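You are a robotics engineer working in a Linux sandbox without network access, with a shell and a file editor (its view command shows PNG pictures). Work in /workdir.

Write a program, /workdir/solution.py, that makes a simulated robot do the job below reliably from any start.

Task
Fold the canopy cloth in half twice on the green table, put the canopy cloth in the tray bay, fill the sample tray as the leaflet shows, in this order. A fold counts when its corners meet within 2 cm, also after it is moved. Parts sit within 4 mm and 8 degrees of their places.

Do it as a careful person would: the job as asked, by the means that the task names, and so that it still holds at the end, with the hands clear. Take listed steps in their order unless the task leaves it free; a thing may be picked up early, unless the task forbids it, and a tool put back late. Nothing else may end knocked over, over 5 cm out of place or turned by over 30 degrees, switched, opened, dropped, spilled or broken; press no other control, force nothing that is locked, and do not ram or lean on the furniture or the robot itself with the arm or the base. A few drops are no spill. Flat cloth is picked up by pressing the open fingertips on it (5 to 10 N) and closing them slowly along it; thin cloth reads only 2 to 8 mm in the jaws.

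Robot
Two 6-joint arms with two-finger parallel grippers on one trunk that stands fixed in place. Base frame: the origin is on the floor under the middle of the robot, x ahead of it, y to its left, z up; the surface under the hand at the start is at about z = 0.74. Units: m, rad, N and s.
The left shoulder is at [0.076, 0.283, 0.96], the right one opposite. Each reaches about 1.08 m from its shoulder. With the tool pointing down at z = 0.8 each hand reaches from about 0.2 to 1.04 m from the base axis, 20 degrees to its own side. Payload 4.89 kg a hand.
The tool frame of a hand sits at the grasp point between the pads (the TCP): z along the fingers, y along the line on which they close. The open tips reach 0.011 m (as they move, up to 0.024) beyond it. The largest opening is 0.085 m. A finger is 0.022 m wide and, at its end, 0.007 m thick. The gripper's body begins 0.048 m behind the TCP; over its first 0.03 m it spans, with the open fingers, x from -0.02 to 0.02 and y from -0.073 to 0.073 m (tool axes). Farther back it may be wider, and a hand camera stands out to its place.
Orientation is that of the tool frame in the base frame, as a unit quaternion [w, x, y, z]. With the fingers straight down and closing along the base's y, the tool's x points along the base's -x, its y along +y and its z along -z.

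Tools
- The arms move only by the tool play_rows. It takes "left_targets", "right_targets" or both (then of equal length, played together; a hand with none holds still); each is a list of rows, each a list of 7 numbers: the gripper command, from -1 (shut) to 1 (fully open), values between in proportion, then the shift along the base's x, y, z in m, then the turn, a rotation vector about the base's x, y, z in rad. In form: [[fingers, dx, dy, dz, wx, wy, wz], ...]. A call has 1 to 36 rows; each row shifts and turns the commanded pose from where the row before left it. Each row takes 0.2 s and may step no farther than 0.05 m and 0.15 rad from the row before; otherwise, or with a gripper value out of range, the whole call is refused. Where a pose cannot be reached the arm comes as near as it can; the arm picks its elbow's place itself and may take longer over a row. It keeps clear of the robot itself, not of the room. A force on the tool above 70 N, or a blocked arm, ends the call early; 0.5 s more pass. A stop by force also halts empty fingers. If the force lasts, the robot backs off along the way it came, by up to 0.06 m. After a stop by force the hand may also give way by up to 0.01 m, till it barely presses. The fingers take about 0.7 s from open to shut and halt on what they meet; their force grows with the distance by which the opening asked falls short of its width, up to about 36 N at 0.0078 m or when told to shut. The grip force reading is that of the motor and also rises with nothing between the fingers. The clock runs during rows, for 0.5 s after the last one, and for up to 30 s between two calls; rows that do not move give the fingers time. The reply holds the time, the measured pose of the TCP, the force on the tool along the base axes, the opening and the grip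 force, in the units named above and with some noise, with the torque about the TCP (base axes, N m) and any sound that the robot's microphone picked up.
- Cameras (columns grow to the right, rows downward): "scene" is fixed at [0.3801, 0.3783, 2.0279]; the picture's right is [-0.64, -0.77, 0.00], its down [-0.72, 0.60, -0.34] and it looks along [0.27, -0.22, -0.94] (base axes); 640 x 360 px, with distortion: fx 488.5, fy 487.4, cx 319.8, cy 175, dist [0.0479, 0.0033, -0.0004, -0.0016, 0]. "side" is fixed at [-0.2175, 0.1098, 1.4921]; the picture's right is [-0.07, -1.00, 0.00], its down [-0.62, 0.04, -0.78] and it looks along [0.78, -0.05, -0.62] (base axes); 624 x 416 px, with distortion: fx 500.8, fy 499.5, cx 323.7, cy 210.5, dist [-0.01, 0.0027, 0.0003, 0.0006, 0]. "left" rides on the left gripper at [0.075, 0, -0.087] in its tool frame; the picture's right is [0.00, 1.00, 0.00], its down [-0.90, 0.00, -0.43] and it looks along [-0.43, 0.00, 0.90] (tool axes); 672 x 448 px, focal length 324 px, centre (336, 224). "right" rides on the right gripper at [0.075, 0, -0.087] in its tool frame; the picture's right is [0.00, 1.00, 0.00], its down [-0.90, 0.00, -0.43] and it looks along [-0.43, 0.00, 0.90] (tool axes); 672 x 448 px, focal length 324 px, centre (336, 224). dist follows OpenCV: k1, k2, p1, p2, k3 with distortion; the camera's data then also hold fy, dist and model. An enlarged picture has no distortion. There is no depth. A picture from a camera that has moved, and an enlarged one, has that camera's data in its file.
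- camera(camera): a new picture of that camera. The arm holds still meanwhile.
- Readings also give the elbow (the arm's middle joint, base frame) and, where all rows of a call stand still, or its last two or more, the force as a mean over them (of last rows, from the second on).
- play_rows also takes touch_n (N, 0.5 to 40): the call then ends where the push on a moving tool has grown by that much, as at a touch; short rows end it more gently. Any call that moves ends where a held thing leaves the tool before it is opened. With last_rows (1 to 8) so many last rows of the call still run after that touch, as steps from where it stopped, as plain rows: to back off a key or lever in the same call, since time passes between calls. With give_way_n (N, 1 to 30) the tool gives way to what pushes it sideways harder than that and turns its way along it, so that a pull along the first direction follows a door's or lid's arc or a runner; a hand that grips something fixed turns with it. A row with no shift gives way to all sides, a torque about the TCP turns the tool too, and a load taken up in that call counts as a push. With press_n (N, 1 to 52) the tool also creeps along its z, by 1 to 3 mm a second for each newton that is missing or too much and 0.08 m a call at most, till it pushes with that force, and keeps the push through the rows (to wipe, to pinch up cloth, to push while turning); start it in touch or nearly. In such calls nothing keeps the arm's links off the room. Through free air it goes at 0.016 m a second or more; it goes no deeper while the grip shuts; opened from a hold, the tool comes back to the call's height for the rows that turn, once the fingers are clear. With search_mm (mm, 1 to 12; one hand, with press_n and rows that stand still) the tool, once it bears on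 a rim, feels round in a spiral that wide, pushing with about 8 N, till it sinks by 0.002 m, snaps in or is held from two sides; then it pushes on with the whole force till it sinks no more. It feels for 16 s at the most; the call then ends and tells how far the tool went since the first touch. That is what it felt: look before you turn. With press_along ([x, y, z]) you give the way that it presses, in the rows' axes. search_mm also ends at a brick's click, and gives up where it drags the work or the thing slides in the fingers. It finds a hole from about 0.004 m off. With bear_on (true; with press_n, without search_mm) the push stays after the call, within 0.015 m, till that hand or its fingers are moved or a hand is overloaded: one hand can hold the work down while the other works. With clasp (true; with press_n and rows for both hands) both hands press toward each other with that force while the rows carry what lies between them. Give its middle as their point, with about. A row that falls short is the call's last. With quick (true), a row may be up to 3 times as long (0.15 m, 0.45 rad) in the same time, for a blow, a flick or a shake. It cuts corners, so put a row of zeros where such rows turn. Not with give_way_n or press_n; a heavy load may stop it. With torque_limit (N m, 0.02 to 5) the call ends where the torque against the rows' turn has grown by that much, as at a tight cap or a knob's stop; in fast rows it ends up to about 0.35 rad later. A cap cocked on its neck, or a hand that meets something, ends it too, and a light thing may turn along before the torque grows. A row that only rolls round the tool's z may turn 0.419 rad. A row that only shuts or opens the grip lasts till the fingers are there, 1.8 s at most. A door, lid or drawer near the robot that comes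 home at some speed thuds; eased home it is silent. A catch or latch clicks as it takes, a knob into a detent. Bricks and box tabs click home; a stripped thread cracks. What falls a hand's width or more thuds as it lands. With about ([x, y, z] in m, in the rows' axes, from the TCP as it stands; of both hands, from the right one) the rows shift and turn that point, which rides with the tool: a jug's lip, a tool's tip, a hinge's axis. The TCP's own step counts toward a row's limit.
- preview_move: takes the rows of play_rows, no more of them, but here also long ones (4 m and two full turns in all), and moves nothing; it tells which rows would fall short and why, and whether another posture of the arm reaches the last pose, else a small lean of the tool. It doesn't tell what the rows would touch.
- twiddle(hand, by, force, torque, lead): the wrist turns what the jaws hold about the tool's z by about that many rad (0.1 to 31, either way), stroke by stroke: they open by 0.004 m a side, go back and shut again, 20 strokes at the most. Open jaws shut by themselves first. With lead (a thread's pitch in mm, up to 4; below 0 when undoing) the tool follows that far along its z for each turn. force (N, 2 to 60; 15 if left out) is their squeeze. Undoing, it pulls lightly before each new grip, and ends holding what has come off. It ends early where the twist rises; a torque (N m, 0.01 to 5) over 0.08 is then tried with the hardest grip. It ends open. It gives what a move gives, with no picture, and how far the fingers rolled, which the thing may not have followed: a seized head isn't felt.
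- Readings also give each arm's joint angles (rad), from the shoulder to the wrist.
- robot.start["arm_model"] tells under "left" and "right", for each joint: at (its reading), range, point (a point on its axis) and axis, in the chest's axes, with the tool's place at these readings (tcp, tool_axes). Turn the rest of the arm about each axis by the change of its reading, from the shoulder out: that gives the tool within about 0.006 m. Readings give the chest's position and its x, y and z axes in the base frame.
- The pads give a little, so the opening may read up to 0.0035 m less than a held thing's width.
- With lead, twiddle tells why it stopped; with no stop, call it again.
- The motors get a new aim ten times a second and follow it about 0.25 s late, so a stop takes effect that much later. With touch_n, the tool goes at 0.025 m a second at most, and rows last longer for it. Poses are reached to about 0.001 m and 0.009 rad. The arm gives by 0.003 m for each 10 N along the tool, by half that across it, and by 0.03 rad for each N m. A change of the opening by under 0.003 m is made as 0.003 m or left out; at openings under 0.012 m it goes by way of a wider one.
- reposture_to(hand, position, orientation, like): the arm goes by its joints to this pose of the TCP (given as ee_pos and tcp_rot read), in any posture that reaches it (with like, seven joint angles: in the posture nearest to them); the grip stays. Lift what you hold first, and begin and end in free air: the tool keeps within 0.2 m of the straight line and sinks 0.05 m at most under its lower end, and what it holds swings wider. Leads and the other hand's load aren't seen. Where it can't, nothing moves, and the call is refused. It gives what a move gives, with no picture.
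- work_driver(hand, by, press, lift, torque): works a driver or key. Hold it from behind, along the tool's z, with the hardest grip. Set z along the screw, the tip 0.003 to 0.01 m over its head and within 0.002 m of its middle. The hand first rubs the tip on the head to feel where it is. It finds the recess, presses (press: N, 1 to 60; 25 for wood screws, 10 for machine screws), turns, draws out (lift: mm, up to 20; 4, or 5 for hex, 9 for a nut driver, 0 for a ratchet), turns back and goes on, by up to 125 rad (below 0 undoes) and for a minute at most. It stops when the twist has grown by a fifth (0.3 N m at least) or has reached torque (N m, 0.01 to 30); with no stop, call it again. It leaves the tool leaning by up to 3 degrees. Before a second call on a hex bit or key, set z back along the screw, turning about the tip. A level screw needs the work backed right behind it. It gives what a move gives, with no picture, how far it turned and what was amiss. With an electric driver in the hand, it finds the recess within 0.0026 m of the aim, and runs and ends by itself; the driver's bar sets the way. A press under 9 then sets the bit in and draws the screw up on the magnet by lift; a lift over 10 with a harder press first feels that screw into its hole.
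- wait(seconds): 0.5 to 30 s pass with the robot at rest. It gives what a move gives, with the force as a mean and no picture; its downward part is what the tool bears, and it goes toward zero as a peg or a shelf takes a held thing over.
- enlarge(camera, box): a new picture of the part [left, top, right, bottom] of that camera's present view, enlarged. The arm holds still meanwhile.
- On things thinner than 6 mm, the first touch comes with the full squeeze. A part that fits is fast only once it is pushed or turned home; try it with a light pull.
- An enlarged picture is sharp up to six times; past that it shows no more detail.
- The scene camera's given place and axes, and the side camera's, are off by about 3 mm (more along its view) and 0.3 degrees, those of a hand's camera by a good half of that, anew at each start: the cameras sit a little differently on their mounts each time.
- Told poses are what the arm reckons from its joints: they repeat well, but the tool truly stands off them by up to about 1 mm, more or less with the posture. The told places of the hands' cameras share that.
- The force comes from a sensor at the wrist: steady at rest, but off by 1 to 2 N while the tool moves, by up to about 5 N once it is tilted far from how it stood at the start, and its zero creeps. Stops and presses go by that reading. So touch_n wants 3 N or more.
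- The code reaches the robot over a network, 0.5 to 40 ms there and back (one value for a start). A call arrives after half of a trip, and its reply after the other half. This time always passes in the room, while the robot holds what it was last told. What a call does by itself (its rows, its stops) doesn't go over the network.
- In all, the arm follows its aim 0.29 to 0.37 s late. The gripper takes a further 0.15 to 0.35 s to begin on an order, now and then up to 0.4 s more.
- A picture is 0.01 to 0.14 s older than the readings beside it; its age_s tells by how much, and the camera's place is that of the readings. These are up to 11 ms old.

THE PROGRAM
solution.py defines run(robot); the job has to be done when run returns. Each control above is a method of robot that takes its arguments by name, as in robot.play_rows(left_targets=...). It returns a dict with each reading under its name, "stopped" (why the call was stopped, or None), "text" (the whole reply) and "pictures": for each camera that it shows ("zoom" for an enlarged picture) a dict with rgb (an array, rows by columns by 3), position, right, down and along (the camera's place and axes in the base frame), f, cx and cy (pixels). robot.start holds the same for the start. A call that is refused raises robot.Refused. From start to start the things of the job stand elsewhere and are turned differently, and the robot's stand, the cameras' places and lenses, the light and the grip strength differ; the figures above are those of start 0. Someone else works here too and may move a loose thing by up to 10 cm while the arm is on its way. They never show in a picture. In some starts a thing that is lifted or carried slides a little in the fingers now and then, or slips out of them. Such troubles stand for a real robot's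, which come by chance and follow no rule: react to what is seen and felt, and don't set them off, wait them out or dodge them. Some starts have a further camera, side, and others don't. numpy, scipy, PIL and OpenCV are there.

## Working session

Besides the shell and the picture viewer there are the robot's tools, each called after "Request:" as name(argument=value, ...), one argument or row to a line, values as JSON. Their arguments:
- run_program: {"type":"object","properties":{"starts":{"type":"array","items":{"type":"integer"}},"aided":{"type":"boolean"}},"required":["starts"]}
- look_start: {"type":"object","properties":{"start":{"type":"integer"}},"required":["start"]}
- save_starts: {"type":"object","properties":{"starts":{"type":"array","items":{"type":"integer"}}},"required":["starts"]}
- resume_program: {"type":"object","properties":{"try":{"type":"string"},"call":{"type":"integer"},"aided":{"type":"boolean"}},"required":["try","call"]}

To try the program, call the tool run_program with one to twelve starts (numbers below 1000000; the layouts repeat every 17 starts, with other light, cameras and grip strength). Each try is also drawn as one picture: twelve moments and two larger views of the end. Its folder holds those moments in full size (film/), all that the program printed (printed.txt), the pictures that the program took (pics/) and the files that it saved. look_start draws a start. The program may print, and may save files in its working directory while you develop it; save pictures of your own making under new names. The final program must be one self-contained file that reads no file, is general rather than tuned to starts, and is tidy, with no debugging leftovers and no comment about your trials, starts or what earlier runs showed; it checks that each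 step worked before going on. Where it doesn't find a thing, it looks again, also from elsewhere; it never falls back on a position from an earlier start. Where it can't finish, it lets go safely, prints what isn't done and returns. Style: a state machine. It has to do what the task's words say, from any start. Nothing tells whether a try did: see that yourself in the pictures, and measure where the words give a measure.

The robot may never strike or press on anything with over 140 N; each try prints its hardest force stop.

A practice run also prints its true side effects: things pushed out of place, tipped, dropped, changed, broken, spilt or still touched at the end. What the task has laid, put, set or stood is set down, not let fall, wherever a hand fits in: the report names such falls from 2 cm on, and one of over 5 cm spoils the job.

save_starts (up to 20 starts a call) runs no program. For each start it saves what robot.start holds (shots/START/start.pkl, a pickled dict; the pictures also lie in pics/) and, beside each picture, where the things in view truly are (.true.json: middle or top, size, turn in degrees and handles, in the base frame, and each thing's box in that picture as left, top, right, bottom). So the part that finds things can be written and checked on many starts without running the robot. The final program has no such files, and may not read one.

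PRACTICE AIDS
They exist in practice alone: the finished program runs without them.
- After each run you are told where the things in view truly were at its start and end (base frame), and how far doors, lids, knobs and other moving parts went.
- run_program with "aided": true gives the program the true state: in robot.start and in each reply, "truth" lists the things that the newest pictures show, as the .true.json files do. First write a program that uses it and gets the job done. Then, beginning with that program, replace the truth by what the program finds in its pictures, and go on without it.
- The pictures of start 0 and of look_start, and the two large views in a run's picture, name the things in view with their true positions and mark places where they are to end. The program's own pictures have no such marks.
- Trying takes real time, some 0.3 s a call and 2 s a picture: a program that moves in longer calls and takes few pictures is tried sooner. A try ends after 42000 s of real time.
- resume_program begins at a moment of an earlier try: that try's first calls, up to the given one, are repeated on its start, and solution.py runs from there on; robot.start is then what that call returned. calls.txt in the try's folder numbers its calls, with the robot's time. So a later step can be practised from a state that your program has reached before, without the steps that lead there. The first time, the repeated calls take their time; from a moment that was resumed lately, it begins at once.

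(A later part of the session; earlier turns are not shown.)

```bash
cd /workdir; cat t80.py; cat src/f_fill.py
```

```text
from pic import *
R='runs/061_start977'
def hid(v):
    ax=np.array([[0,1,0],[-.9,0,-.43],[-.43,0,.9]]);A=v.axes.T@ax;p=v.eye-A@LENS
    fingers,body=hand_outline(.085)
    for part in (fingers, body[body[:, 0] < 0.02]):
        for side in (-1, 1): v.hide(p+part[part[:,1]*side>=0]@A.T)
    return v
V=[hid(view(R,n)) for n in (575,577,579,581,583,585)]
tray=Tray();tray.frame=Frame([.225,-.118,0],0);parts=[Part(*s) for s in LEAFLET];P=Planner(None,tray)
for p in parts[:4]: p.seated=True;p.take_pose(P.home(p));tray.open.discard(p.socket)
print(tray.follow(V[3].without(parts[:4]),(0.006,0.003,0.0015),18),tray.frame.origin)
for p in parts[:4]: p.take_pose(P.home(p))
S=[Tints(v,tray,parts[:4]) for v in V];part=parts[4]
if __name__=='__main__':
  print('true',frame(977).from_base([.606,.113,.764]))
  grid=Grid([.1,FRONT],[.36,.08],.003);pts=grid.points();lv=PLATE*(tray.block().beside(pts)<0)
  for h in (np.array([0.3, 0.6, 0.9])*part.kind.height,[part.kind.radius],[.006]):
    sc=part._colour_score(S,grid,lv,h);_,top,_,c=cv2.minMaxLoc(sc);print(top,grid.place(c))
  mont([np.uint8(x)[:240,40:420] for t in S[3:5] for x in (t.view.rgb[...,::-1],np.dstack([t.match('black'),t.bare*.5,t.strange])*255*t.view.free[...,None])],2)


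# ---------------------------------------------------------------- handling the parts

class Grip(collections.namedtuple("Grip", "yaw pitch height bite width opening")):
    """The hand on a part: how far up its axis the pads are, how far the fingertips go past that, and the jaws."""

    SQUEEZE = 0.011

    def on(self, part):
        pose = Pose(part.placed(self.height * UP), self.yaw, self.pitch * toward(self.yaw))
        return pose.backed(finger_length(self.width) - self.bite)


# A part's next move: the grip where it is, the grip at the goal, the part at the goal, and whether that is its socket.
Move = collections.namedtuple("Move", "start end goal seats")


class Planner:
    """Chooses how a part is taken, where it goes, and by which way."""

    HAND = "right"
    CLEAR, GAP, BITE = 0.1, 0.02, 0.012

    def __init__(self, rig, tray):
        self.rig, self.tray = rig, tray

    def home(self, part):
        """A copy of the part in its socket."""
        return part.standing(self.tray.place(SOCKETS[part.socket][0], FLOOR))

    def hover(self, pose):
        return pose.backed(self.CLEAR / -pose.axes[2, 2])

    def sunk(self, part, grip):
        """How deep the fingertips would be in the table or the plate."""
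        pose = grip.on(part)
        fingers = pose.p + hand_outline(grip.width)[0] @ pose.axes.T
        return -min(self.rig.blocks[name].gap(fingers).min() for name in Rig.FLOORS)

    def _room(self, part, grip):
        """The least gap for the open hand on and over the part, up to 1 cm, or -1 if it does not reach there."""
        rig, pose = self.rig, grip.on(part)
        poses = [pose, pose.moved(self.CLEAR * UP), self.hover(pose)]
        if not all(rig.reaches(self.HAND, pose) for pose in poses):
            return -1.0
        return min(0.01, *(rig.room(self.HAND, pose, grip.opening, [part.name]) for pose in poses))

    def _grips(self, part, yaws, pitches, depths, width, opening):
        """(merit, grip) for each yaw and pitch that has room, at the first (height, bite) that stays off the floor."""
        rig, now = self.rig, self.rig.pose(self.HAND)
        roll, bearing = wrap(now.yaw - rig.bearing(self.HAND, now.p)), rig.bearing(self.HAND, part.foot)
        for yaw in yaws:
            for pitch in pitches:
                grips = (Grip(yaw, pitch, *depth, width, min(opening, JAW_MAX)) for depth in depths)
                grip = next((grip for grip in grips if self.sunk(part, grip) < -0.001), None)
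                room = self._room(part, grip) if grip else -1.0
                if room > 0.0012:
                    yield room + 0.5 * grip.bite - 0.001 * abs(wrap(yaw - bearing) - roll), grip

    def move(self, part):
        """The move that brings the part nearest to being seated, or None."""
        if part.upright():
            any_yaw = self.rig.bearing(self.HAND, part.foot) + np.radians(np.arange(0, 360, 7.5))
            if part.kind is not KINDS["handle"] or part.turn is None:
                return self._move_upright(part, any_yaw)
            off_button = part.turn + np.radians(np.add.outer([0, 180], [0, 15, -15, 30, -30, 38, -38, 44, -44]).ravel())
            return self._move_upright(part, off_button) or self._move_upright(part, any_yaw)
        options = itertools.chain(self._across(part, 0.0, 0.013), self._endwise(part), *(
            self._across(part, askew, spare) for spare in (0.013, 0.005) for askew in (0.01, 0.25, -0.25, 0.5, -0.5, 0.7, -0.7)))
        return self._to_free_spot(part, options)

    def _move_upright(self, part, yaws):
        rig, kind, goal = self.rig, part.kind, self.home(part)
        bearings = [rig.bearing(self.HAND, foot) for foot in (part.foot, goal.foot)]
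        depths = [(kind.hold + self.BITE, bite) for bite in (self.BITE, 0.009, 0.006)]
        socket_room = functools.cache(lambda grip: self._room(goal, grip) if self.sunk(goal, grip) < 0.0075 else -1.0)
        direct, other = [], []
        for spare, lean in itertools.product((0.01, 0.006), [*np.arange(0.0, 0.55, 0.1), *np.arange(0.6, 0.97, 0.04)]):
            if direct and max(merit for merit, _ in direct) > 0.024 - 0.03 * lean or other and spare < 0.01 and not lean:
                break
            for merit, grip in self._grips(part, yaws, {lean, -lean}, depths, kind.width, kind.width + spare):
                other.append((merit - 0.03 * lean, grip))
                for yaw in self._socket_yaws(part, grip.yaw):
                    end = grip._replace(yaw=yaw, opening=kind.width + 0.005)
                    if socket_room(end) > 0.0005:
                        twist = abs(wrap(yaw - bearings[1]) - wrap(grip.yaw - bearings[0]))
                        direct.append((other[-1][0] + socket_room(end) - 0.0005 * twist, Move(grip, end, goal, True)))
        if direct:
            return max(direct, key=lambda option: option[0])[1]
        return self._to_free_spot(part, [(grip, grip.pitch, None) for _, grip in sorted(other, reverse=True)])

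    def _socket_yaws(self, part, yaw):
        """The yaws at the socket that turn the part as the leaflet shows, if it is taken at this yaw."""
        period = part.kind.period
        if period is None or part.turn is None:
            return self.tray.frame.yaw + np.radians(np.arange(0, 360, 15))
        return yaw + self.tray.frame.yaw + BUTTON_HEADING - part.turn + np.arange(0, 2 * np.pi - 0.01, period)

    def _across(self, part, askew, spare):
        """Options for a toppled part with the jaws on its sides: first to stand it up, then to lay it elsewhere."""
        kind, axis = part.kind, part.axes[:, 2]
        yaws = heading(axis) + askew + np.radians(np.arange(0, 360, 30 if axis[2] < -0.98 else 180))
        opening = 2 * kind.radius / np.cos(askew) + 0.03 * abs(askew) + spare
        standing, laying = [], []
        for most in (0.008, 0.004):
            depths = list(itertools.product((kind.waist, kind.hold + self.BITE), np.arange(most, -0.001, -0.002)))
            for merit, grip in self._grips(part, yaws, np.arange(-1.0, 1.01, 0.1), depths, kind.width, opening):
                side = np.copysign(1.0, axis[:2] @ toward(grip.yaw))
                for options, rest, way in [(laying, np.pi / 2, np.pi * (side < 0))] + [(standing, 0.0, None)] * (abs(askew) < 0.1):
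                    pitch = grip.pitch + side * (part.tilt() - rest)
                    if abs(pitch) < 1.05:
                        options.append((merit - 0.02 * (grip.pitch ** 2 + pitch ** 2), (grip, pitch, way)))
        for options in (standing, laying):
            yield from (option for _, option in sorted(options, key=lambda entry: -entry[0]))

    def _endwise(self, part):
        """Options for laying a lying part elsewhere with the jaws on its ends."""
        kind, axis = part.kind, part.axes[:, 2]
        yaws = heading(axis) + np.array([0.5, -0.5] if abs(axis[2]) < 0.25 else []) * np.pi
        depths = [(kind.height / 2, bite) for bite in (0.01, 0.006, 0.003)]
        grips = self._grips(part, yaws, np.arange(-0.8, 0.81, 0.1), depths, kind.height, kind.height + 0.012)
        for _, grip in sorted(grips, key=lambda entry: 0.02 * entry[1].pitch ** 2 - entry[0]):
            yield grip, grip.pitch, heading(axis) - grip.yaw

    def aside(self, part, move):
        """The move that stands a held part on the table instead, or None."""
        return self._to_free_spot(part, [(move.start._replace(yaw=move.end.yaw), move.end.pitch, None)])

    def _free_spots(self, part):
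        """Clear places near the part and its socket, where the hand can come from any side."""
        rig, found = self.rig, []
        spots = Grid([-0.1, FRONT + 0.05], [TABLE[0] / 2 - 0.05, 0.05], 0.02).points().reshape(-1, 3)
        space = np.min([block.beside(spots) for name, block in rig.blocks.items() if name not in ("table", part.name)], 0)
        cost = sum(np.linalg.norm(spots - foot, axis=1) for foot in (part.foot, self.home(part).foot)) / 2
        cost += 3 * np.maximum(rig.blocks["table"].beside(spots), -0.1) - 10 * np.minimum(space, 0.06 if part.upright() else 0.08)
        for k in np.argsort(cost):
            bearing = rig.bearing(self.HAND, spots[k])
            far = at(spots[k, :2] + 0.02 * toward(bearing), 0.18)
            if space[k] > part.kind.radius + 0.015 and all(norm(spots[k] - spot) > 0.045 for spot in found) \
                    and all(rig.reaches(self.HAND, Pose(far, bearing + turn)) for turn in (-2, 0, 2)):
                found.append(spots[k])
                if len(found) == 8:
                    break
        return found

    def _can_raise(self, part):
        """Whether the hand has room to take the lying part slantwise from its top, as it must to stand it up."""
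        kind = part.kind
        return self._room(part, Grip(heading(-part.axes[:, 2]), 0.7, kind.waist, 0.0, kind.width, 2 * kind.radius + 0.013)) > 0.008

    def _to_free_spot(self, part, options):
        """The first option that has room at a free spot, or None.

        An option is a grip, the pitch at the end, and where the part then points, from the hand's yaw;
        None for that if it stands. It is laid with its top toward the robot, from where it is easy to stand up.
        """
        spots = self._free_spots(part)
        for grip, pitch, way in options:
            for spot in spots:
                roll, most = (grip.yaw - self.rig.bearing(self.HAND, part.foot), 180) if way is None else (np.pi - way, 60)
                for turn in sorted(np.radians(np.arange(-most, most + 1, 20)), key=abs):
                    end, goal = grip._replace(yaw=self.rig.bearing(self.HAND, spot) + roll + turn, pitch=pitch), part.standing(spot)
                    if way is not None:
                        goal = part.posed(at(spot, part.kind.radius), Rotation.from_euler("yz", [np.pi / 2, end.yaw + way]).as_matrix())
                    if self.sunk(goal, end) > -0.001:
                        break
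                    if self._room(goal, end) > 0.006 and (way is None or self._can_raise(goal)):
                        return Move(grip, end, goal, False)
        return None

    def _track(self, part, start, end):
        """Four points over the table, joined by a way that keeps off tall things, the cloth and the edges."""
        rig, grid = self.rig, Grid(-TABLE / 2 - 0.1, TABLE / 2 + 0.1, 0.01)
        points = grid.points()
        ground = np.max([block.top * (block.beside(points) < (0.08 if name == "leaflet" else part.kind.radius + 0.018))
                         for name, block in rig.blocks.items() if name != part.name], 0)
        root = rig.frame.from_base(rig.arms[self.HAND].root)[:2]
        beyond = np.linalg.norm(points[..., :2] - root, axis=-1) - max(norm(start - root), norm(end - root), 0.75)
        toll = 1 + (ground / 0.025) ** 2 + 20 * inside(self.tray.frame.from_base(points), BAY_SIZE + 0.04, BAY)
        toll += 300 * np.maximum(rig.blocks["table"].beside(points) + 0.06, 0) + 3000 * np.maximum(beyond, 0)
        best, chance = np.linspace(start, end, 4), np.random.default_rng(0)
        for spread in (0.1, 0.05, 0.02, 0.01):
            tracks = best + np.pad(spread * chance.standard_normal((300, 2, 2)), ((1, 0), (1, 1), (0, 0)))
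            tolls = grid.read(toll, np.linspace(tracks[:, :-1], tracks[:, 1:], 30)).mean(0)
            best = tracks[(tolls * np.linalg.norm(np.diff(tracks, axis=1), axis=-1)).sum(1).argmin()]
        return best

    def _within_reach(self, pose):
        """The pose, leaning outward as far as the arm's length calls for."""
        outward = toward(self.rig.bearing(self.HAND, pose.p))
        poses = (Pose(pose.p, pose.yaw, pose.lean + more * outward) for more in np.arange(0.0, 1.5, 0.04))
        return next((pose for pose in poses if self.rig.posture(self.HAND, pose).stretch <= Rig.STRETCH + 0.005), pose)

    def _clear(self, part, load, width, pose):
        """The pose at the height where the load has a gap under it and the hand has room, and that room."""
        points = pose.p + load @ pose.axes.T
        rise = max(block.top - points[(block.beside(points) < 0.01) | (name == "table"), 2].min(initial=1.0)
                   for name, block in self.rig.blocks.items() if name not in (part.name, "leaflet"))
        pose = pose.moved((rise + self.GAP) * UP)
        while True:
            room = self.rig.room(self.HAND, pose, width, [part.name])
            if room > 0.01 or (pose.p + load @ pose.axes.T)[:, 2].min() > self.CLEAR:
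                return pose, min(room, 0.01)
            pose = pose.moved(0.01 * UP)

    def way(self, part, move):
        """Poses that carry the held part to over its goal, never far over what lies beneath it."""
        rig = self.rig
        start, end = (rig.unwound(self.HAND, pose) for pose in (rig.pose(self.HAND), move.end.on(move.goal)))
        load = (move.goal.points() - end.p) @ end.axes
        track = self._track(part, start.p[:2], end.p[:2])
        along = np.cumsum([0, *np.linalg.norm(np.diff(track, axis=0), axis=1)])
        turns = np.array([[start.yaw, start.lean @ toward(start.yaw)], [end.yaw, move.end.pitch]])
        steps = np.linspace(0, 1, 2 + int(along[-1] / 0.015 + np.abs(turns[1] - turns[0]).sum() / 0.2))
        ways, top = [], min(start.p[2], end.p[2]) + self.CLEAR
        for going, turning in ((steps, steps), (1.5 * steps, 2 * steps - 1), (1.5 * steps - 0.5, 2 * steps)):
            places = np.column_stack([np.interp(going * along[-1], along, track[:, k]) for k in (0, 1)])
            angles = turns[0] + np.clip(turning, 0, 1)[:, None] * (turns[1] - turns[0])
            plain = [Pose(at(xy, top), yaw, pitch * toward(yaw)) for xy, (yaw, pitch) in zip(places, angles)]
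            poses, rooms = zip(*[self._clear(part, load, move.end.width, self._within_reach(pose)) for pose in plain])
            heights = ndimage.grey_dilation([pose.p[2] for pose in poses], structure=[-0.05, -0.025, 0, 0, 0, -0.025, -0.05], mode="nearest")
            poses = [pose.placed(at(pose.p, z)) for pose, z in zip(poses, heights)]
            ways.append((min(rooms) - 0.005 * max(norm(a.lean - b.lean) for a, b in zip(poses, plain)), poses))
            if ways[-1][0] >= 0.01:
                break
        return max(ways, key=lambda way: way[0])[1]


class Filler:
    """Looks at the parts, takes them from the table and sets them into their sockets."""

    HAND = Planner.HAND
    SLANTED = np.array([-0.47, 0.0, 0.883])

    def __init__(self, rig, tray):
        self.rig, self.tray = rig, tray
        self.planner = Planner(rig, tray)
        self.parts = [Part(*step) for step in LEAFLET]
        self.wide = None

    def note_places(self):
        """Brings the things that the arms keep clear of up to date."""
        frame, blocks = self.tray.frame, {name: self.rig.blocks[name] for name in ("table", "leaflet")}
        blocks["plate"] = Block(frame.origin, TRAY, PLATE, frame.yaw)
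        for k, side in enumerate(np.array([(1, 0), (-1, 0), (0, 1), (0, -1)])):
            blocks[f"rim {k}"] = Block(self.tray.place(side * (TRAY / 2 - 0.003)), np.where(side, 0.006, TRAY), RIM, frame.yaw)
        for part in self.parts:
            if part.seated:
                part.take_pose(self.planner.home(part))
            if part.foot is not None:
                blocks[part.name] = part.block()
        self.rig.blocks = blocks

    def besides(self, part):
        """Everything that may hide the part."""
        return [other for other in self.parts if other is not part and other.foot is not None] + [self.rig.blocks["leaflet"]]

    def travel(self, pose, jaws):
        """Takes the empty hand to a pose over the parts, round the leaflet if that is in the way."""
        rig, start = self.rig, self.rig.pose(self.HAND)
        rig.jaws[self.HAND], top = jaws, max(start.p[2], pose.p[2])
        ways = [[pose]] + [[end.placed([end.p[0] + aside, min(end.p[1], front), top + rise]) for end in (start, pose)] + [pose]
                           for aside, front, rise in ((0.0, 1.0, 0.0), (0.02, -0.03, 0.0), (0.07, -0.05, 0.03))]
        rig.go(self.HAND, *max(ways, key=lambda way: min(rig.room_along(self.HAND, way), 0.02)))

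    # -- looking

    def survey(self, spots):
        rig, views = self.rig, []
        for spot in spots:
            bearing = rig.bearing(self.HAND, at(spot, 0))
            self.travel(rig.facing(self.HAND, at(spot, 0), 0.45, np.pi * (np.cos(bearing) < 0)), JAW_MAX)
            views.append(rig.view(self.HAND))
        return views

    def see_tray(self, view, afresh=False):
        """Brings the tray's place up to date; False if the view does not show it."""
        view = view.without([part for part in self.parts if part.foot is not None])
        found = self.tray.follow(view, (0.006, 0.003, 0.0015), 18) or afresh and self.tray.search(view)
        self.note_places()
        return found

    def _close_up(self, part, spare):
        """Tints of an enlarged picture of the part and of so much around it."""
        self.wide = self.rig.view(self.HAND)
        box = self.wide.box((part.points()[:, None] + spare * np.vstack([np.eye(3), -np.eye(3)])).reshape(-1, 3))
        return Tints(self.rig.view(self.HAND, box), self.tray, self.besides(part))

    def sight(self, part, grip):
        """Measures an upright part from over it; False if it does not show so there."""
        self.travel(self.planner.hover(grip.on(part)), grip.opening)
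        tints = self._close_up(part, 0.009)
        fit, score = max((part.fitted(part.covers([tints]), reaches, Part.SLIDING)
                          for reaches in ((0.01, 0.005, 0.002), (0.004, 0.002))), key=lambda fit: fit[1])
        part.take_pose(fit)
        return score > (0.15 if part.colour == "silver" else 0.33) and part.read_turn(tints.view)

    def crowded(self, part):
        """Whether the last picture shows something unknown beside the part."""
        things = self.besides(part) + [part, self.tray.block()]
        return Tints(self.wide, self.tray, things).strange_area(part.foot, 0.07) > 0.00015

    def is_home(self, part):
        off = part.foot - self.planner.home(part).foot
        if not part.upright() or norm(off[:2]) > 0.005 or abs(off[2]) > 0.006:
            return False
        return part.kind is not KINDS["handle"] or abs(wrap(part.turn - self.tray.frame.yaw - BUTTON_HEADING)) < np.radians(5)

    def _look_from(self, part, yaw, pitch=0.0):
        rig, bearing = self.rig, self.rig.bearing(self.HAND, part.middle())
        poses = [rig.facing(self.HAND, part.middle(), distance, bearing + np.clip(wrap(yaw + turn - bearing), -2.4, 2.4), self.SLANTED, pitch)
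                 for distance in (0.27, 0.33, 0.42, 0.55) for turn in (0.0, 0.5, -0.5)]
        self.travel(max(poses, key=lambda pose: min(rig.room(self.HAND, pose, JAW_MAX), 0.025)), JAW_MAX)
        return self._close_up(part, 0.055 - part.kind.radius)

    def examine(self, part):
        """Looks at the part from three sides to find how it stands or lies; False if it is not there."""
        bearing = self.rig.bearing(self.HAND, part.middle())
        sights = [self._look_from(part, bearing + turn) for turn in (-2.0, 0.0, 2.0)]
        if part.examine(sights, self.tray) < 0.25:
            return False
        if part.kind is KINDS["handle"]:
            if part.axes[:, 2] @ at(-toward(bearing), 1.5) < 0:
                part.take_pose(part.inverted())
            end = sights[1] if part.upright() else self._look_from(part, heading(-part.axes[:, 2]), 0.35)
            if not part.read_turn(end.view):
                part.take_pose(part.inverted())
        if part.upright():
            floors = np.array([FLOOR, PLATE] if self.tray.block().beside(part.foot) < 0 else [0.0])
            part.take_pose(part.standing(at(part.middle(), floors[np.abs(floors - part.foot[2]).argmin()])))
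            part.read_turn(sights[1].view)
        return True

    # -- the moves

    def holds(self, grip):
        return -Grip.SQUEEZE + 0.002 < self.rig.width(self.HAND) - grip.width < 0.009

    def pick(self, part, grip):
        """Closes the jaws on the part; False if the hand meets something first or finds nothing."""
        rig, pose = self.rig, grip.on(part)
        self.travel(pose.moved(Planner.CLEAR * UP), grip.opening)
        rig.go(self.HAND, pose.placed(at(pose.p, part.points()[:, 2].max() + 0.035)))
        if not rig.go(self.HAND, pose, touch_n=5):
            return False
        rig.set_jaws({self.HAND: grip.width - Grip.SQUEEZE})
        return self.holds(grip)

    def carry(self, part, move):
        """Lifts the held part and takes it to over its goal; False if the hand is stopped or has lost it."""
        first, *way = self.planner.way(part, move)
        return all(self.rig.go(self.HAND, *poses, speed=0.12) and self.holds(move.end) for poses in ([first], way))

    def let_go(self, grip):
        rig = self.rig
        rig.set_jaws({self.HAND: grip.opening})
        pose = rig.pose(self.HAND)
        rig.go(self.HAND, pose.moved(0.03 * UP), speed=0.06)
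        rig.go(self.HAND, pose.moved(Planner.CLEAR * UP))

    def release(self, grip):
        """Opens the hand where it is, after lowering what it may still hold until that touches."""
        if self.rig.jaws[self.HAND] < grip.width and self.holds(grip):
            self.rig.go(self.HAND, self.rig.pose(self.HAND).moved(-0.15 * UP), touch_n=3)
        self.let_go(grip)

    def lower(self, move):
        """Brings the held part straight down to its goal, or until it touches."""
        rig, pose, height = self.rig, move.end.on(move.goal), self.rig.pose(self.HAND).p[2]
        if rig.go(self.HAND, pose.placed(at(pose.p, height)), pose.placed(at(pose.p, min(height, pose.p[2] + 0.03))), speed=0.1):
            rig.go(self.HAND, pose.moved(-0.004 * UP), touch_n=3)

    def _dab(self, pose):
        """Lifts the held part and brings it down to a little under this pose; True if nothing bears it there."""
        rig = self.rig
        rig.go(self.HAND, rig.pose(self.HAND).moved(0.006 * UP), speed=0.03)
        unloaded = rig.force(self.HAND)[2]
        rig.go(self.HAND, pose.moved(0.004 * UP), pose.moved(-0.0015 * UP), speed=0.01)
        return rig.force(self.HAND)[2] < unloaded + 1.5

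    def insert(self, move, spacing):
        """Lowers the held part into its socket; False if it does not go in.

        A part that is rubbed along the rim tips in the jaws, so the socket is sought by dabs so far apart instead.
        """
        rig, seat = self.rig, move.end.on(move.goal)
        entered = seat.p[2] + max(self.planner.sunk(move.goal, move.end) + 0.0035, (PLATE - FLOOR) / 2)
        places = (seat.p[:2] + ring * spacing * toward(4 * np.pi * k / count) for ring, count in ((1, 5), (2, 11)) for k in range(count))
        self.lower(move)
        while self.holds(move.end) and rig.pose(self.HAND).p[2] > entered:
            rig.play({self.HAND: [rig.row(self.HAND)] * 12}, press_along=[0.0, 0.0, -1.0], press_n=7, give_way_n=2)
            height = rig.pose(self.HAND).p[2]
            if height > entered and not any(self._dab(seat.placed(at(place, height))) for place in places):
                return False
        return self.holds(move.end)
```

```bash
cd /workdir; ls runs/061_start977 | head; ls runs/061_start977/film; cat pic.py; python t80.py; ls runs/061_start977/pics | sed -n '150,260p' | tr '\n' ' '
```

```text
calls.txt
film
film.png
pics
printed.txt
solution.py
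00_0s.png
01_38s.png
02_87s.png
03_133s.png
04_187s.png
05_293s.png
06_406s.png
07_630s.png
08_737s.png
09_867s.png
10_1072s.png
11_1191s.png
# load pictures of a clean run: view(run,n), frame(start)
import json,glob,cv2,numpy as np,sys,os
g={};exec(compile(''.join(open('/workdir/src/'+f).read() for f in 'a_base.py b_scene.py c_sheet.py d_cloth.py e_parts.py f_fill.py g_job.py'.split()),'src','exec'),g);globals().update({k:v for k,v in g.items() if k!='run'})
np.set_printoptions(precision=3,suppress=True,linewidth=200)
def frame(n):
    l=n%17
    top,yaw=((.94,.11),-90) if l in(2,10,13) else ((.94,.16),-90) if l in(4,11) else ((.94,.06),-90) if l in(6,12) else ((.919,.226),-135) if l==5 else ((.919,.156),-135)
    return Frame([*top,.74],np.radians(yaw))
def view(run,n):
    f=glob.glob('%s/pics/%03d_*.json'%(run,n))[0];d=json.load(open(f));d['rgb']=cv2.imread(f[:-4]+'png')[...,::-1].copy()
    return View(d,frame(int(run.split('start')[1])))
def pics(run): return sorted((int(os.path.basename(f).split('_')[0]),f.split('_')[-1][:-5]) for f in glob.glob(run+'/pics/*.json'))
def mont(ims,cols,f='/workdir/tmp/a.png'):
    ims=ims+[np.zeros_like(ims[0])]*(-len(ims)%cols);cv2.imwrite(f,np.vstack([np.hstack(ims[k:k+cols]) for k in range(0,len(ims),cols)]))
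True [ 0.224 -0.116  0.   ]
true [ 0.252 -0.191  0.024]
0.0 [ 0.181 -0.085]
0.0 [ 0.151 -0.136]
0.0 [ 0.145 -0.133]
467_zoom.png 470_right.json 470_right.png 472_right.json 472_right.png 474_right.json 474_right.png 476_right.json 476_right.png 477_zoom.json 477_zoom.png 479_right.json 479_right.png 480_zoom.json 480_zoom.png 487_right.json 487_right.png 495_right.json 495_right.png 496_zoom.json 496_zoom.png 498_right.json 498_right.png 499_zoom.json 499_zoom.png 501_right.json 501_right.png 502_zoom.json 502_zoom.png 509_right.json 509_right.png 516_right.json 516_right.png 517_zoom.json 517_zoom.png 519_right.json 519_right.png 520_zoom.json 520_zoom.png 527_right.json 527_right.png 536_right.json 536_right.png 537_zoom.json 537_zoom.png 539_right.json 539_right.png 540_zoom.json 540_zoom.png 542_right.json 542_right.png 543_zoom.json 543_zoom.png 550_right.json 550_right.png 558_right.json 558_right.png 559_zoom.json 559_zoom.png 561_right.json 561_right.png 562_zoom.json 562_zoom.png 575_right.json 575_right.png 577_right.json 577_right.png 579_right.json 579_right.png 581_right.json 581_right.png 583_right.json 583_right.png 585_right.json 585_right.png 588_right.json 588_right.png 590_right.json 590_right.png 592_right.json 592_right.png 594_right.json 594_right.png 596_right.json 596_right.png 598_right.json 598_right.png 601_right.json 601_right.png 603_right.json 603_right.png 605_right.json 605_right.png 607_right.json 607_right.png 609_right.json 609_right.png 611_right.json 611_right.png 614_right.json 614_right.png 617_right.json 617_right.png 619_right.json 619_right.png 621_right.json 621_right.png 623_right.json 623_right.png 625_right.json 625_right.png 
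```

View /workdir/tmp/a.png

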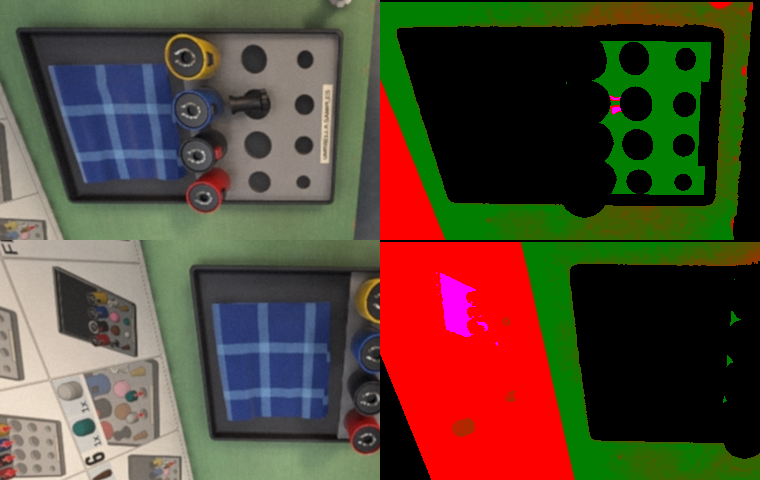

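```bash
cd /workdir; sed -n 300,303p runs/061_start970/calls.txt | cut -c1-300; cat src/dbg.py | head -150 | cut -c1-200; cat src/x_drop.py src/x_parts.py src/x_cloth.py
```

```text
300 662.3 s play_rows
301 662.4 s enlarge
302 665.9 s play_rows
303 668.0 s play_rows

import pickle, os, traceback
np.set_printoptions(precision=3, suppress=True, linewidth=200)
def start_no():
    try: return int(os.getcwd().split('start')[-1].split('_')[0].split('/')[0])
    except ValueError: return 0
PlainRig = Rig
class Rig(PlainRig):
    def __init__(s, robot):
        PlainRig.__init__(s, robot); s.T = {}; s.n = 0; s.log = []; s.notes = open('notes.txt', 'w')
        for t in robot.start.get('truth') or []: s.T[t['name']] = t
        for h in HANDS: s.jaws[h] = s.width(h)
    def note(s, *a):
        print(s.n, round(s.last['time']), *a, file=s.notes, flush=True)
    def view(s, camera, box=None):
        v = PlainRig.view(s, camera, box)
        d = dict(v.__dict__); d['rgb'] = cv2.imencode('.png', v.rgb)[1]; d['free'] = cv2.imencode('.png', v.free)[1]
        T = {k: {a: (s.frame.from_base(b) if a in ('centre', 'top', 'own_corners') else b) for a, b in t.items()} for k, t in s.T.items()}
        pickle.dump((d, T, s.frame.yaw, {h: (s.pose(h).p, s.pose(h).yaw, s.pose(h).lean, s.width(h)) for h in HANDS}), open('view_%03d_%s.pkl' % (s.n, camera), 'wb'))
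        return v
    def call(s, c, **k):
        r = PlainRig.call(s, c, **k); s.n += 1
        for t in r.get('truth') or []: s.T[t['name']] = t
        if c == 'play_rows':
            s.note(' '.join('%s %s F%s w%.1f' % (h[0], (s.tip(h) * 1000).round(), s.force(h).round(), s.width(h) * 1000) for h in HANDS if h + '_targets' in k), [x for x in k if 'targets' not in x])
            for l in r['text'].split('\n'):
                if not l.startswith(('time', 'left_', 'right_', 'chest', 'left joints', 'right joints')) and 'as much as was asked' not in l: s.note('  !', l[:200])
        return r
    def corners(s):
        return s.frame.from_base(s.T['canopy cloth']['own_corners']) if 'canopy cloth' in s.T else None
    def cloth(s):
        if 'canopy cloth' not in s.T: return ''
        c = s.T['canopy cloth']; C = s.corners(); D = np.sort(np.linalg.norm(C[:, None] - C, axis=-1)[np.triu_indices(4, 1)])
        return '%s top%d pairs%s' % ((C * 1000).round().astype(int).tolist(), (c['top_z'] - .74) * 1000, (D[[0, 1, 5]] * 1000).round().astype(int).tolist())
    def snap(s, sh, tag):
        s.note('SNAP', tag, s.cloth(), *(('area%.2f' % (sh.area / SIDE ** 2), 'sides', (sh.sides() * 1000).round(), 'flaws', (sh.flaws() * 1000).round() if sh.area > .84 * SIDE ** 2 else '') if sh.fou
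        pickle.dump((sh.__dict__ | {'grid': sh.grid.__dict__, 'stripes': sh.stripes.astype(np.float16), 'depth': None}, s.corners()), open('snap_%03d_%s.pkl' % (s.n, tag), 'wb'))
PlainFolder = Folder
class Folder(PlainFolder):
    def _centred(s, grip, sheet, view):
        pose = grip.pose; q = PlainFolder._centred(s, grip, sheet, view); s.rig.note('CENTRE', ((q.p - pose.p) * 1000).round(1), 'lean', q.lean, s.rig.cloth()); return q
    def corner_height(s, sheet, k):
        z = PlainFolder.corner_height(s, sheet, k); C = s.rig.corners()
        t = 0 if C is None else C[np.linalg.norm(C[:, :2] - sheet.corners()[k], axis=1).argmin(), 2]
        s.rig.note('HEIGHT', k, '%.1f %.1f' % (z * 1000, t * 1000)); s.rig.log.append('h%d=%.1f(%.0f)' % (k, z * 1000, t * 1000)); return z
    def pinch(s, grips, **k):
        ok = PlainFolder.pinch(s, grips, **k)
        for h in grips if s.rig.T else (): s.rig.view(h)
        s.rig.note('PINCHED', s.rig.cloth()); return ok
    def _lay_poses(s, hand, x, scale):
        r = PlainFolder._lay_poses(s, hand, x, scale); s.rig.note('LAY', hand, r and [p.lean for p in r[3:]]); return r
class Smoother(Smoother):
    def _sweep(s, xy, way, first, last, lean, force):
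        s.rig.note('SWEEP', 'brush' if lean else 'stretch', first); super()._sweep(xy, way, first, last, lean, force)
PlainScooper = Scooper
class Scooper(PlainScooper):
    def spied(s, method, *a):
        rig = s.rig; play = rig.play; rig.note('FRONT', s.front, s.depth, s.overhang(a[0]), a[0].slant())
        def spy(rows, **k):
            ok = play(rows, **k); h = list(rows)[0]
            if rig.jaws[h] < 0.03 and len(rows) == 1 and rig.T: rig.view(h); rig.note('   ', rig.cloth())
            return ok
        rig.play = spy
        try: return method(s, *a)
        finally: del rig.play
    def stow(s, *a): return s.spied(PlainScooper.stow, *a)
    def fold(s, *a): return s.spied(PlainScooper.fold, *a)
PlainFiller = Filler
SCORE = [0]; _fitted, _examine = Part.fitted, Part.examine
def fitted(s, *a):
    r = _fitted(s, *a); SCORE[0] = r[1]; return r
def examine(s, *a):
    SCORE[0] = _examine(s, *a); return SCORE[0]
Part.fitted, Part.examine = fitted, examine
import time
class Planner(Planner):
    def move(s, part):
        t = time.process_time(); m = super().move(part)
        s.rig.note('PLAN', part.name, '%.1fs' % (time.process_time() - t), *((np.array(m.start), np.array(m.end[:2]), 'seat' if m.seats else m.goal.foot, 'tilt%d' % np.degrees(m.goal.tilt())) if m els
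    def way(s, part, move):
        t = time.process_time(); w = super().way(part, move)
        s.rig.note('WAY', '%.1fs' % (time.process_time() - t), len(w), (np.array([p.p for p in w[::max(1, len(w) // 7)]]) * 1000).round().astype(int).tolist()); return w
class Filler(PlainFiller):
    def truth(s, part):
        t = s.rig.T.get(part.name.replace(' ', ' sample '))
        return (s.rig.frame.from_base(t['centre']), np.radians(t['yaw']) - s.rig.frame.yaw, t['tilt']) if t else (np.zeros(3), 0, 0)
    def err(s, part):
        c, yaw, tilt = s.truth(part)
        if part.foot is None: return 'none'
        return '%s%s%s' % (((part.placed([0, 0, part.kind.height / 2]) - c) * 1000).round(1), '' if part.turn is None else ' turn%d' % np.degrees(wrap(part.turn - yaw, part.kind.period)), ' tilt%d/%d'
    def note_places(s):
        c = s.rig.blocks.get('cloth'); PlainFiller.note_places(s)
        if c: s.rig.blocks['cloth'] = c
    def sight(s, part, grip):
        ok = PlainFiller.sight(s, part, grip); s.rig.note('SIGHT', part.name, ok, '%.2f' % SCORE[0], s.err(part), (part.foot * 1000).round()); return ok
    def examine(s, part):
        ok = PlainFiller.examine(s, part); s.rig.note('EXAMINE', part.name, ok, '%.2f' % SCORE[0], s.err(part), (part.foot * 1000).round(), part.axes[:, 2]); return ok
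    def pick(s, part, grip):
        ok = PlainFiller.pick(s, part, grip); s.rig.note('PICK', part.name, ok, 'w%.1f' % (s.rig.width('right') * 1000)); return ok
    def see_tray(s, *a, **k):
        ok = PlainFiller.see_tray(s, *a, **k); t = s.rig.T.get('sample tray', {'centre': np.zeros(3)})
        s.rig.note('TRAY', ok, (s.tray.frame.origin * 1000).round(1), round(np.degrees(s.tray.frame.yaw), 2), 'true', (s.rig.frame.from_base(t['centre']) * 1000).round(1)); return ok
    def insert(s, move, *a):
        part = [p for p in s.parts if p.name == move.goal.name][0]
        s.rig.note('HELD', part.name, s.err(part))
        ok = PlainFiller.insert(s, move, *a); s.rig.note('INSERT', part.name, ok, ((s.rig.pose('right').p - move.end.on(move.goal).p) * 1000).round(1)); return ok
plain_end = strip_end
def strip_end(view, frame, side):
    f = plain_end(view, frame, side); print('END', ((f.origin - frame.origin) * 1000).round(), (f.origin * 1000).round(), round(f.yaw, 2), file=open('end.txt', 'a')); return f
def run_no():
    try: return int(os.getcwd().split('/')[-1][:3])
    except ValueError: return 0
def resumed(robot):
    J = DJob(robot); rig = J.rig
    rig.call('camera', camera='scene'); t = rig.T['green table']; yaw = np.radians(t['yaw'])
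    rig.frame = Frame(t['top'], wrap(yaw + np.pi * (np.array(t['top'][:2]) @ left_of(toward(yaw)) < 0)))
    J.tray.frame = Frame([0.225, -0.118, 0], 0)
    rig.blocks.update({'table': Block((0, 0), TABLE, 0.0), 'parts': Block((0.475, 0.0), (0.26, 0.66), 0.08), 'tray': J.tray.block()})
    t = rig.T.get('leaflet'); rig.blocks['leaflet'] = Leaflet(Frame(at(rig.frame.from_base(t['centre']) - [0, 0.0965, 0], 0), np.radians(t['yaw']) - rig.frame.yaw)) if t else Leaflet(Frame([0.12, 0.09
    if rig.corners() is None: rig.view('left')
    J.cloth_place = rig.corners().mean(0)[:2]
    return J
LIMIT = 2400
FORCE = {}
class DJob(Job):
    def corners_meet(s, slack):
        s.hist.append('B' + ','.join('%.1f' % (s.sheet.bluntness(k) * 1000) for k in s.free_corners)); return Job.corners_meet(s, slack) and not (s.now == FORCE.get(start_no(), os.environ.get('UNDO'))
    def track_tray(s, view):
        ok = Job.track_tray(s, view); s.rig.note('TRACK', ok, (s.tray.frame.origin * 1000).round(1), round(np.degrees(s.tray.frame.yaw), 2)); return ok
    def see_cloth(s, *a):
        ok = Job.see_cloth(s, *a); s.rig.snap(s.sheet, s.before + '-' + s.now)
        if ok: s.hist.append('%.2f' % (s.sheet.area / SIDE ** 2) + ('/' + ','.join('%d' % round(f * 1000) + 'n' * bool(s.sheet.notch(k) > .0045) + 'b' * bool(s.sheet.bluntness(k) > .0095 > f) for k, f
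        if s.now not in ('inspect_flat',) and s.rig.cloth(): s.hist.append(s.rig.cloth().split('pairs')[1].replace(' ', ''))
        return ok
    def run(s, state=None, stop=()):
        state = state or s.find_work_place; s.hist = []; s.now = ''
        try:
            while state and state.__name__ not in stop:
                s.before, s.now = s.now, state.__name__; s.rig.note('STATE', s.now, s.rig.mounts if s.before == 'calibrate' else '')
                if s.now not in ('inspect_flat', 'inspect_strip', 'inspect_edge', 'inspect_packet', 'inspect_bay', 'find_work_place', 'find_front', 'find_tray', 'calibrate', 'spread'): s.hist.append({
                state = state(); s.hist += s.rig.log; s.rig.log = []
                if state in (s.spread, s.turn_over) and s.rig.last['time'] > LIMIT: s.hist.append('TIMEOUT'); break
                if s.now == 'survey': s.rig.note('SURVEY', *[p.name + ' ' + s.filler.err(p) + ';' for p in s.filler.parts if not p.seated])
                if s.now == 'spread': s.hist.append('s' if s.spreader.slid else 'P%d' % len(s.spreader.known) if s.spreader.laid else 'miss')
        except Exception: print(traceback.format_exc()[-900:])
        print(' '.join(''.join(h if len(h) < 2 and h != 's' else ' ' + h + ' ' for h in s.hist).split())); state is None and s.report()
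def run(robot):
    DJob(robot).run()
def practise(J):
    if start_no() < 100: return
    F = J.filler; rig = J.rig; n = start_no(); rng = np.random.default_rng(n); carry = F.carry; done = set()
    pick = [rng.integers(4), 4 + rng.integers(2), 6 + rng.integers(2), 8 + rng.integers(2), 10 + rng.integers(2)]
    F.parts[:] = [F.parts[k] for k in pick] + [p for k, p in enumerate(F.parts) if k not in pick]
    def dropping(part, move):
        if part.name in done: return carry(part, move)
        done.add(part.name); first, *way = F.planner.way(part, move); way = way[:max(1, int(len(way) * rng.uniform(0.35, 1.0)))]
        rig.go('right', first, speed=0.12); rig.go('right', *way, speed=0.12); p = rig.pose('right')
        for _ in range(20):
            q = Pose(p.p + 0.01 * UP, p.yaw, rng.choice([-1, 1]) * rng.uniform(0.3, 0.9) * toward(p.yaw))
            if rig.reaches('right', q) and rig.room('right', q, 0.05, [part.name]) > 0.005: rig.go('right', q); break
        rig.set_jaws({'right': part.kind.width + 0.02}); return False
    F.carry = dropping
    nxt = J.next_part
    def next_part(): return J.finish if sum(p.seated for p in F.parts) >= 5 else nxt()
    J.next_part = next_part
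def run(robot):
    J = DJob(robot); J.run(stop=('inspect_flat',))
    C = J.rig.frame.from_base(J.rig.T['canopy cloth']['corners'])[:, :2]
    J.rig.blocks['cloth'] = Block((C.min(0) + C.max(0)) / 2, np.ptp(C, axis=0) + 0.02, 0.04)
    init = Tints.__init__
    Tints.__init__ = lambda s, view, tray, things=(): init(s, view, tray, list(things) + [J.rig.blocks['cloth']])
    practise(J)
    J.run(J.survey)
def practise(J): pass
def run(robot):
    DJob(robot).run(stop=("survey",))
```

```bash
cd /workdir; awk '/STATE stow/{f=1} /STATE inspect_bay/{if(f)exit} f' runs/059_start945/notes.txt | cut -c1-160; cat src/x_exp38.py | cut -c1-220; cat res61.py | cut -c1-200 | head -20; head -c 600 res.py
```

```text
771 1699 STATE stow 
772 1702 l [-494. -427.  312.] F[0. 1. 0.] w85.1 []
773 1706 r [ 220. -164.  245.] F[ 0. -1. -0.] w84.7 []
774 1706 TRACK True [ 222.5 -116.     0. ] -0.24
774 1706 FRONT -0.3369661634943202 0.14366424 0.023832113 -0.001285454025492072
775 1710 r [ -19. -370.  130.] F[0. 0. 2.] w84.7 []
777 1712 r [ -18. -369.    0.] F[1. 1. 3.] w84.7 []
778 1714 r [ -18. -329.    1.] F[0. 1. 3.] w84.7 []
779 1716 r [ -19. -328.   38.] F[1. 1. 2.] w84.7 []
780 1719 r [ -19. -340.   -0.] F[1. 2. 9.] w4.4 []
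781 1725 r [203.  45. 191.] F[ 0. -0.  1.] w3.5 []
782 1730 r [202. -70.  18.] F[1. 1. 2.] w3.5 []
783 1732 r [203. -64.  24.] F[ 0. -0.  2.] w15.6 []
784 1734 r [202. -94. 124.] F[ 0. -0.  1.] w15.6 []
def peek(rig, tag, p=(0.02, -0.25), r=0.14):
    v = View(rig.robot.start['pictures']['scene'], rig.frame) if 'scene' in rig.robot.start.get('pictures', {}) else rig.view('scene')
    pts = np.array([[p[0] + a, p[1] + b, z] for a in (-r, r) for b in (-r, r) for z in (0, 0.05)])
    rig.view('scene', v.box(pts)); h = 'left'
    C = rig.corners(); tip = rig.tip(h); o = np.argsort(np.linalg.norm(C - tip, axis=1))
    rig.note('PEEK', tag, 'tip', (tip * 1000).round(), 'rel', ((C - tip) * 1000).round().astype(int).tolist(), rig.cloth())
VAR = {
 'J':  [(83, 109, .2, 0), (50, 87, .2, 0), (28, 55, .25, 0), (13, 28, .35, 0), (4, 15, .6, 0)],
 'JC': [(83, 109, .2, 4), (50, 87, .2, 10), (28, 55, .25, 15), (13, 28, .35, 10), (4, 15, .6, 3)],
 'C':  [(83, 109, .35, 8), (48, 89, .7, 18), (22.5, 58, .9, 25), (13, 38, .9, 22)],
 'B':  [(83, 109, .35, 0), (48, 89, .7, 0), (22.5, 58, .9, 0), (13, 38, .9, 0)]}
def trial(J, names, to=None):
    s = J.scooper; rig, hand, sheet = J.rig, 'left', J.sheet; corners = sheet.corners()
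    x, held = corners[:2, 0].mean() + 0.003, s.overhang(sheet) - s.GAP
    if to: x = corners[1, 0] - to
    if not s._scoop(hand, x, sheet): return
    to_corner, radius = corners[1, 0] - x - 0.003, s.depth / 2 - held
    end = Frame([corners[2, 0], s.front + 0.008 + s.depth / 2, 0.0], 0.0)
    def over(back, z, lean, dx=0.0):
        return s._resting(end.to_base([dx - to_corner, -back, z]), s.YAW + end.yaw, turned([0.0, lean], end.yaw), 0.0)
    def arc(degrees, slack):
        angle = np.radians(degrees); back, z = (radius - slack) * toward(angle) + [s.depth / 2, 0.0]
        return over(back, z, np.clip(np.pi / 2 - angle - 0.3 * (degrees < 60), -most, 0.85))
    most = next((lean for lean in np.arange(0.9, 0.3, -0.05) if rig.reaches(hand, over(held, 0.011, -lean - 0.04))), 0.3)
    s._carry(hand, [arc(14, 0.0)], 0.08); s._carry(hand, [arc(k, 0.004) for k in (25, 45, 70, 90)], 0.1)
    for n, name in enumerate(names):
        end = strip_end(rig.view(hand), end); rig.note('END', end.origin, end.yaw); peek(rig, name + ' up')
        P = [over(held + .003 + b / 1000, z / 1000, -min(l, most), dx / 1000) for b, z, l, dx in VAR[name]] + [over(held + .003, 0.011, -most)]
        s._carry(hand, P[:3], 0.08); peek(rig, name + ' 55')
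        s._carry(hand, P[3:4], 0.05); peek(rig, name + ' 30')
        s._carry(hand, P[4:], 0.05); peek(rig, name + ' down')
        if n < len(names) - 1: s._carry(hand, [arc(k, 0.009) for k in (150, 130, 110)] + [arc(90, .004)], 0.08)
    s._let_go(hand); J.cloth_place = np.array([s.x, -0.26]); J.before = J.now = 'x'; J.hist = []; J.see_cloth(0.35); print(rig.cloth())
def prepare(robot):
    J = resumed(robot); J.before = J.now = 'x'; J.hist = []
    J.scooper.choose_place(J.scooper.fold_place(), 0.278); J.cloth_place = J.scooper.goal(); J.see_cloth(0.2 + 1.07 * J.scooper.depth)
    return J
def run(robot):
    trial(prepare(robot), ['J', 'JC', 'C', 'B'])
import numpy as np
C={966:[[0.636, 0.024, 0.747], [0.636, 0.022, 0.747], [0.631, 0.018, 0.752], [0.634, 0.016, 0.746]],
967:[[0.65, 0.024, 0.746], [0.648, 0.012, 0.754], [0.642, 0.016, 0.753], [0.644, 0.021, 0.754]],
968:[[0.75, 0.104, 0.746], [0.747, 0.107, 0.754], [0.746, 0.11, 0.755], [0.745, 0.111, 0.756]],
969:[[0.656, 0.02, 0.745], [0.646, 0.008, 0.76], [0.642, 0.013, 0.755], [0.661, 0.022, 0.753]],
970:[[0.642, 0.019, 0.754], [0.642, 0.018, 0.747], [0.643, 0.018, 0.753], [0.69, 0.012, 0.747]],
971:[[0.844, -0.049, 0.747], [0.845, -0.051, 0.748], [0.845, -0.042, 0.747], [0.847, -0.042, 0.748]],
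972:[[0.646, 0.028, 0.746], [0.646, 0.014, 0.751], [0.643, 0.018, 0.75], [0.648, 0.026, 0.748]],
973:[[0.855, 0.008, 0.755], [0.845, 0.007, 0.754], [0.847, 0.007, 0.753], [0.855, -0.005, 0.745]],
974:[[0.744, 0.186, 0.749], [0.742, 0.185, 0.754], [0.737, 0.187, 0.746], [0.743, 0.184, 0.746]],
975:[[0.839, -0.108, 0.747], [0.847, -0.091, 0.752], [0.841, -0.093, 0.746], [0.843, -0.097, 0.746]],
976:[[0.642, 0.025, 0.747], [0.645, 0.025, 0.747], [0.642, 0.025, 0.746], [0.638, 0.02, 0.749]],
977:[[0.733, 0.107, 0.747], [0.748, 0.112, 0.758], [0.743, 0.115, 0.755], [0.74, 0.116, 0.747]]}
for k,c in C.items():
    c=np.array(c)*1000;print(k,np.linalg.norm(c[:,None]-c,axis=-1).max().round(1),np.linalg.norm((c[:,None]-c)[...,:2],axis=-1).max().round(1))
import numpy as np
E={942:[[0.741, 0.105, 0.755], [0.746, 0.109, 0.754], [0.747, 0.111, 0.755], [0.728, 0.102, 0.749]],
943:[[0.751, 0.116, 0.749], [0.747, 0.114, 0.75], [0.738, 0.116, 0.749], [0.741, 0.111, 0.75]],
944:[[0.737, 0.113, 0.757], [0.735, 0.117, 0.748], [0.733, 0.115, 0.746], [0.744, 0.118, 0.754]],
945:[[0.838, -0.056, 0.753], [0.869, -0.074, 0.748], [0.844, -0.04, 0.751], [0.84, -0.047, 0.751]],
946:[[0.85, 0.006, 0.75], [0.848, 0.002, 0.75], [0.845, 0.002, 0.747], [0.846, 0.001, 0.75]],
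947:[[0.842, -0.101, 0.758], [0.846, -0.095, 0.746], [0.845, -0.097, 0.746], [0.842, -0.093,
```

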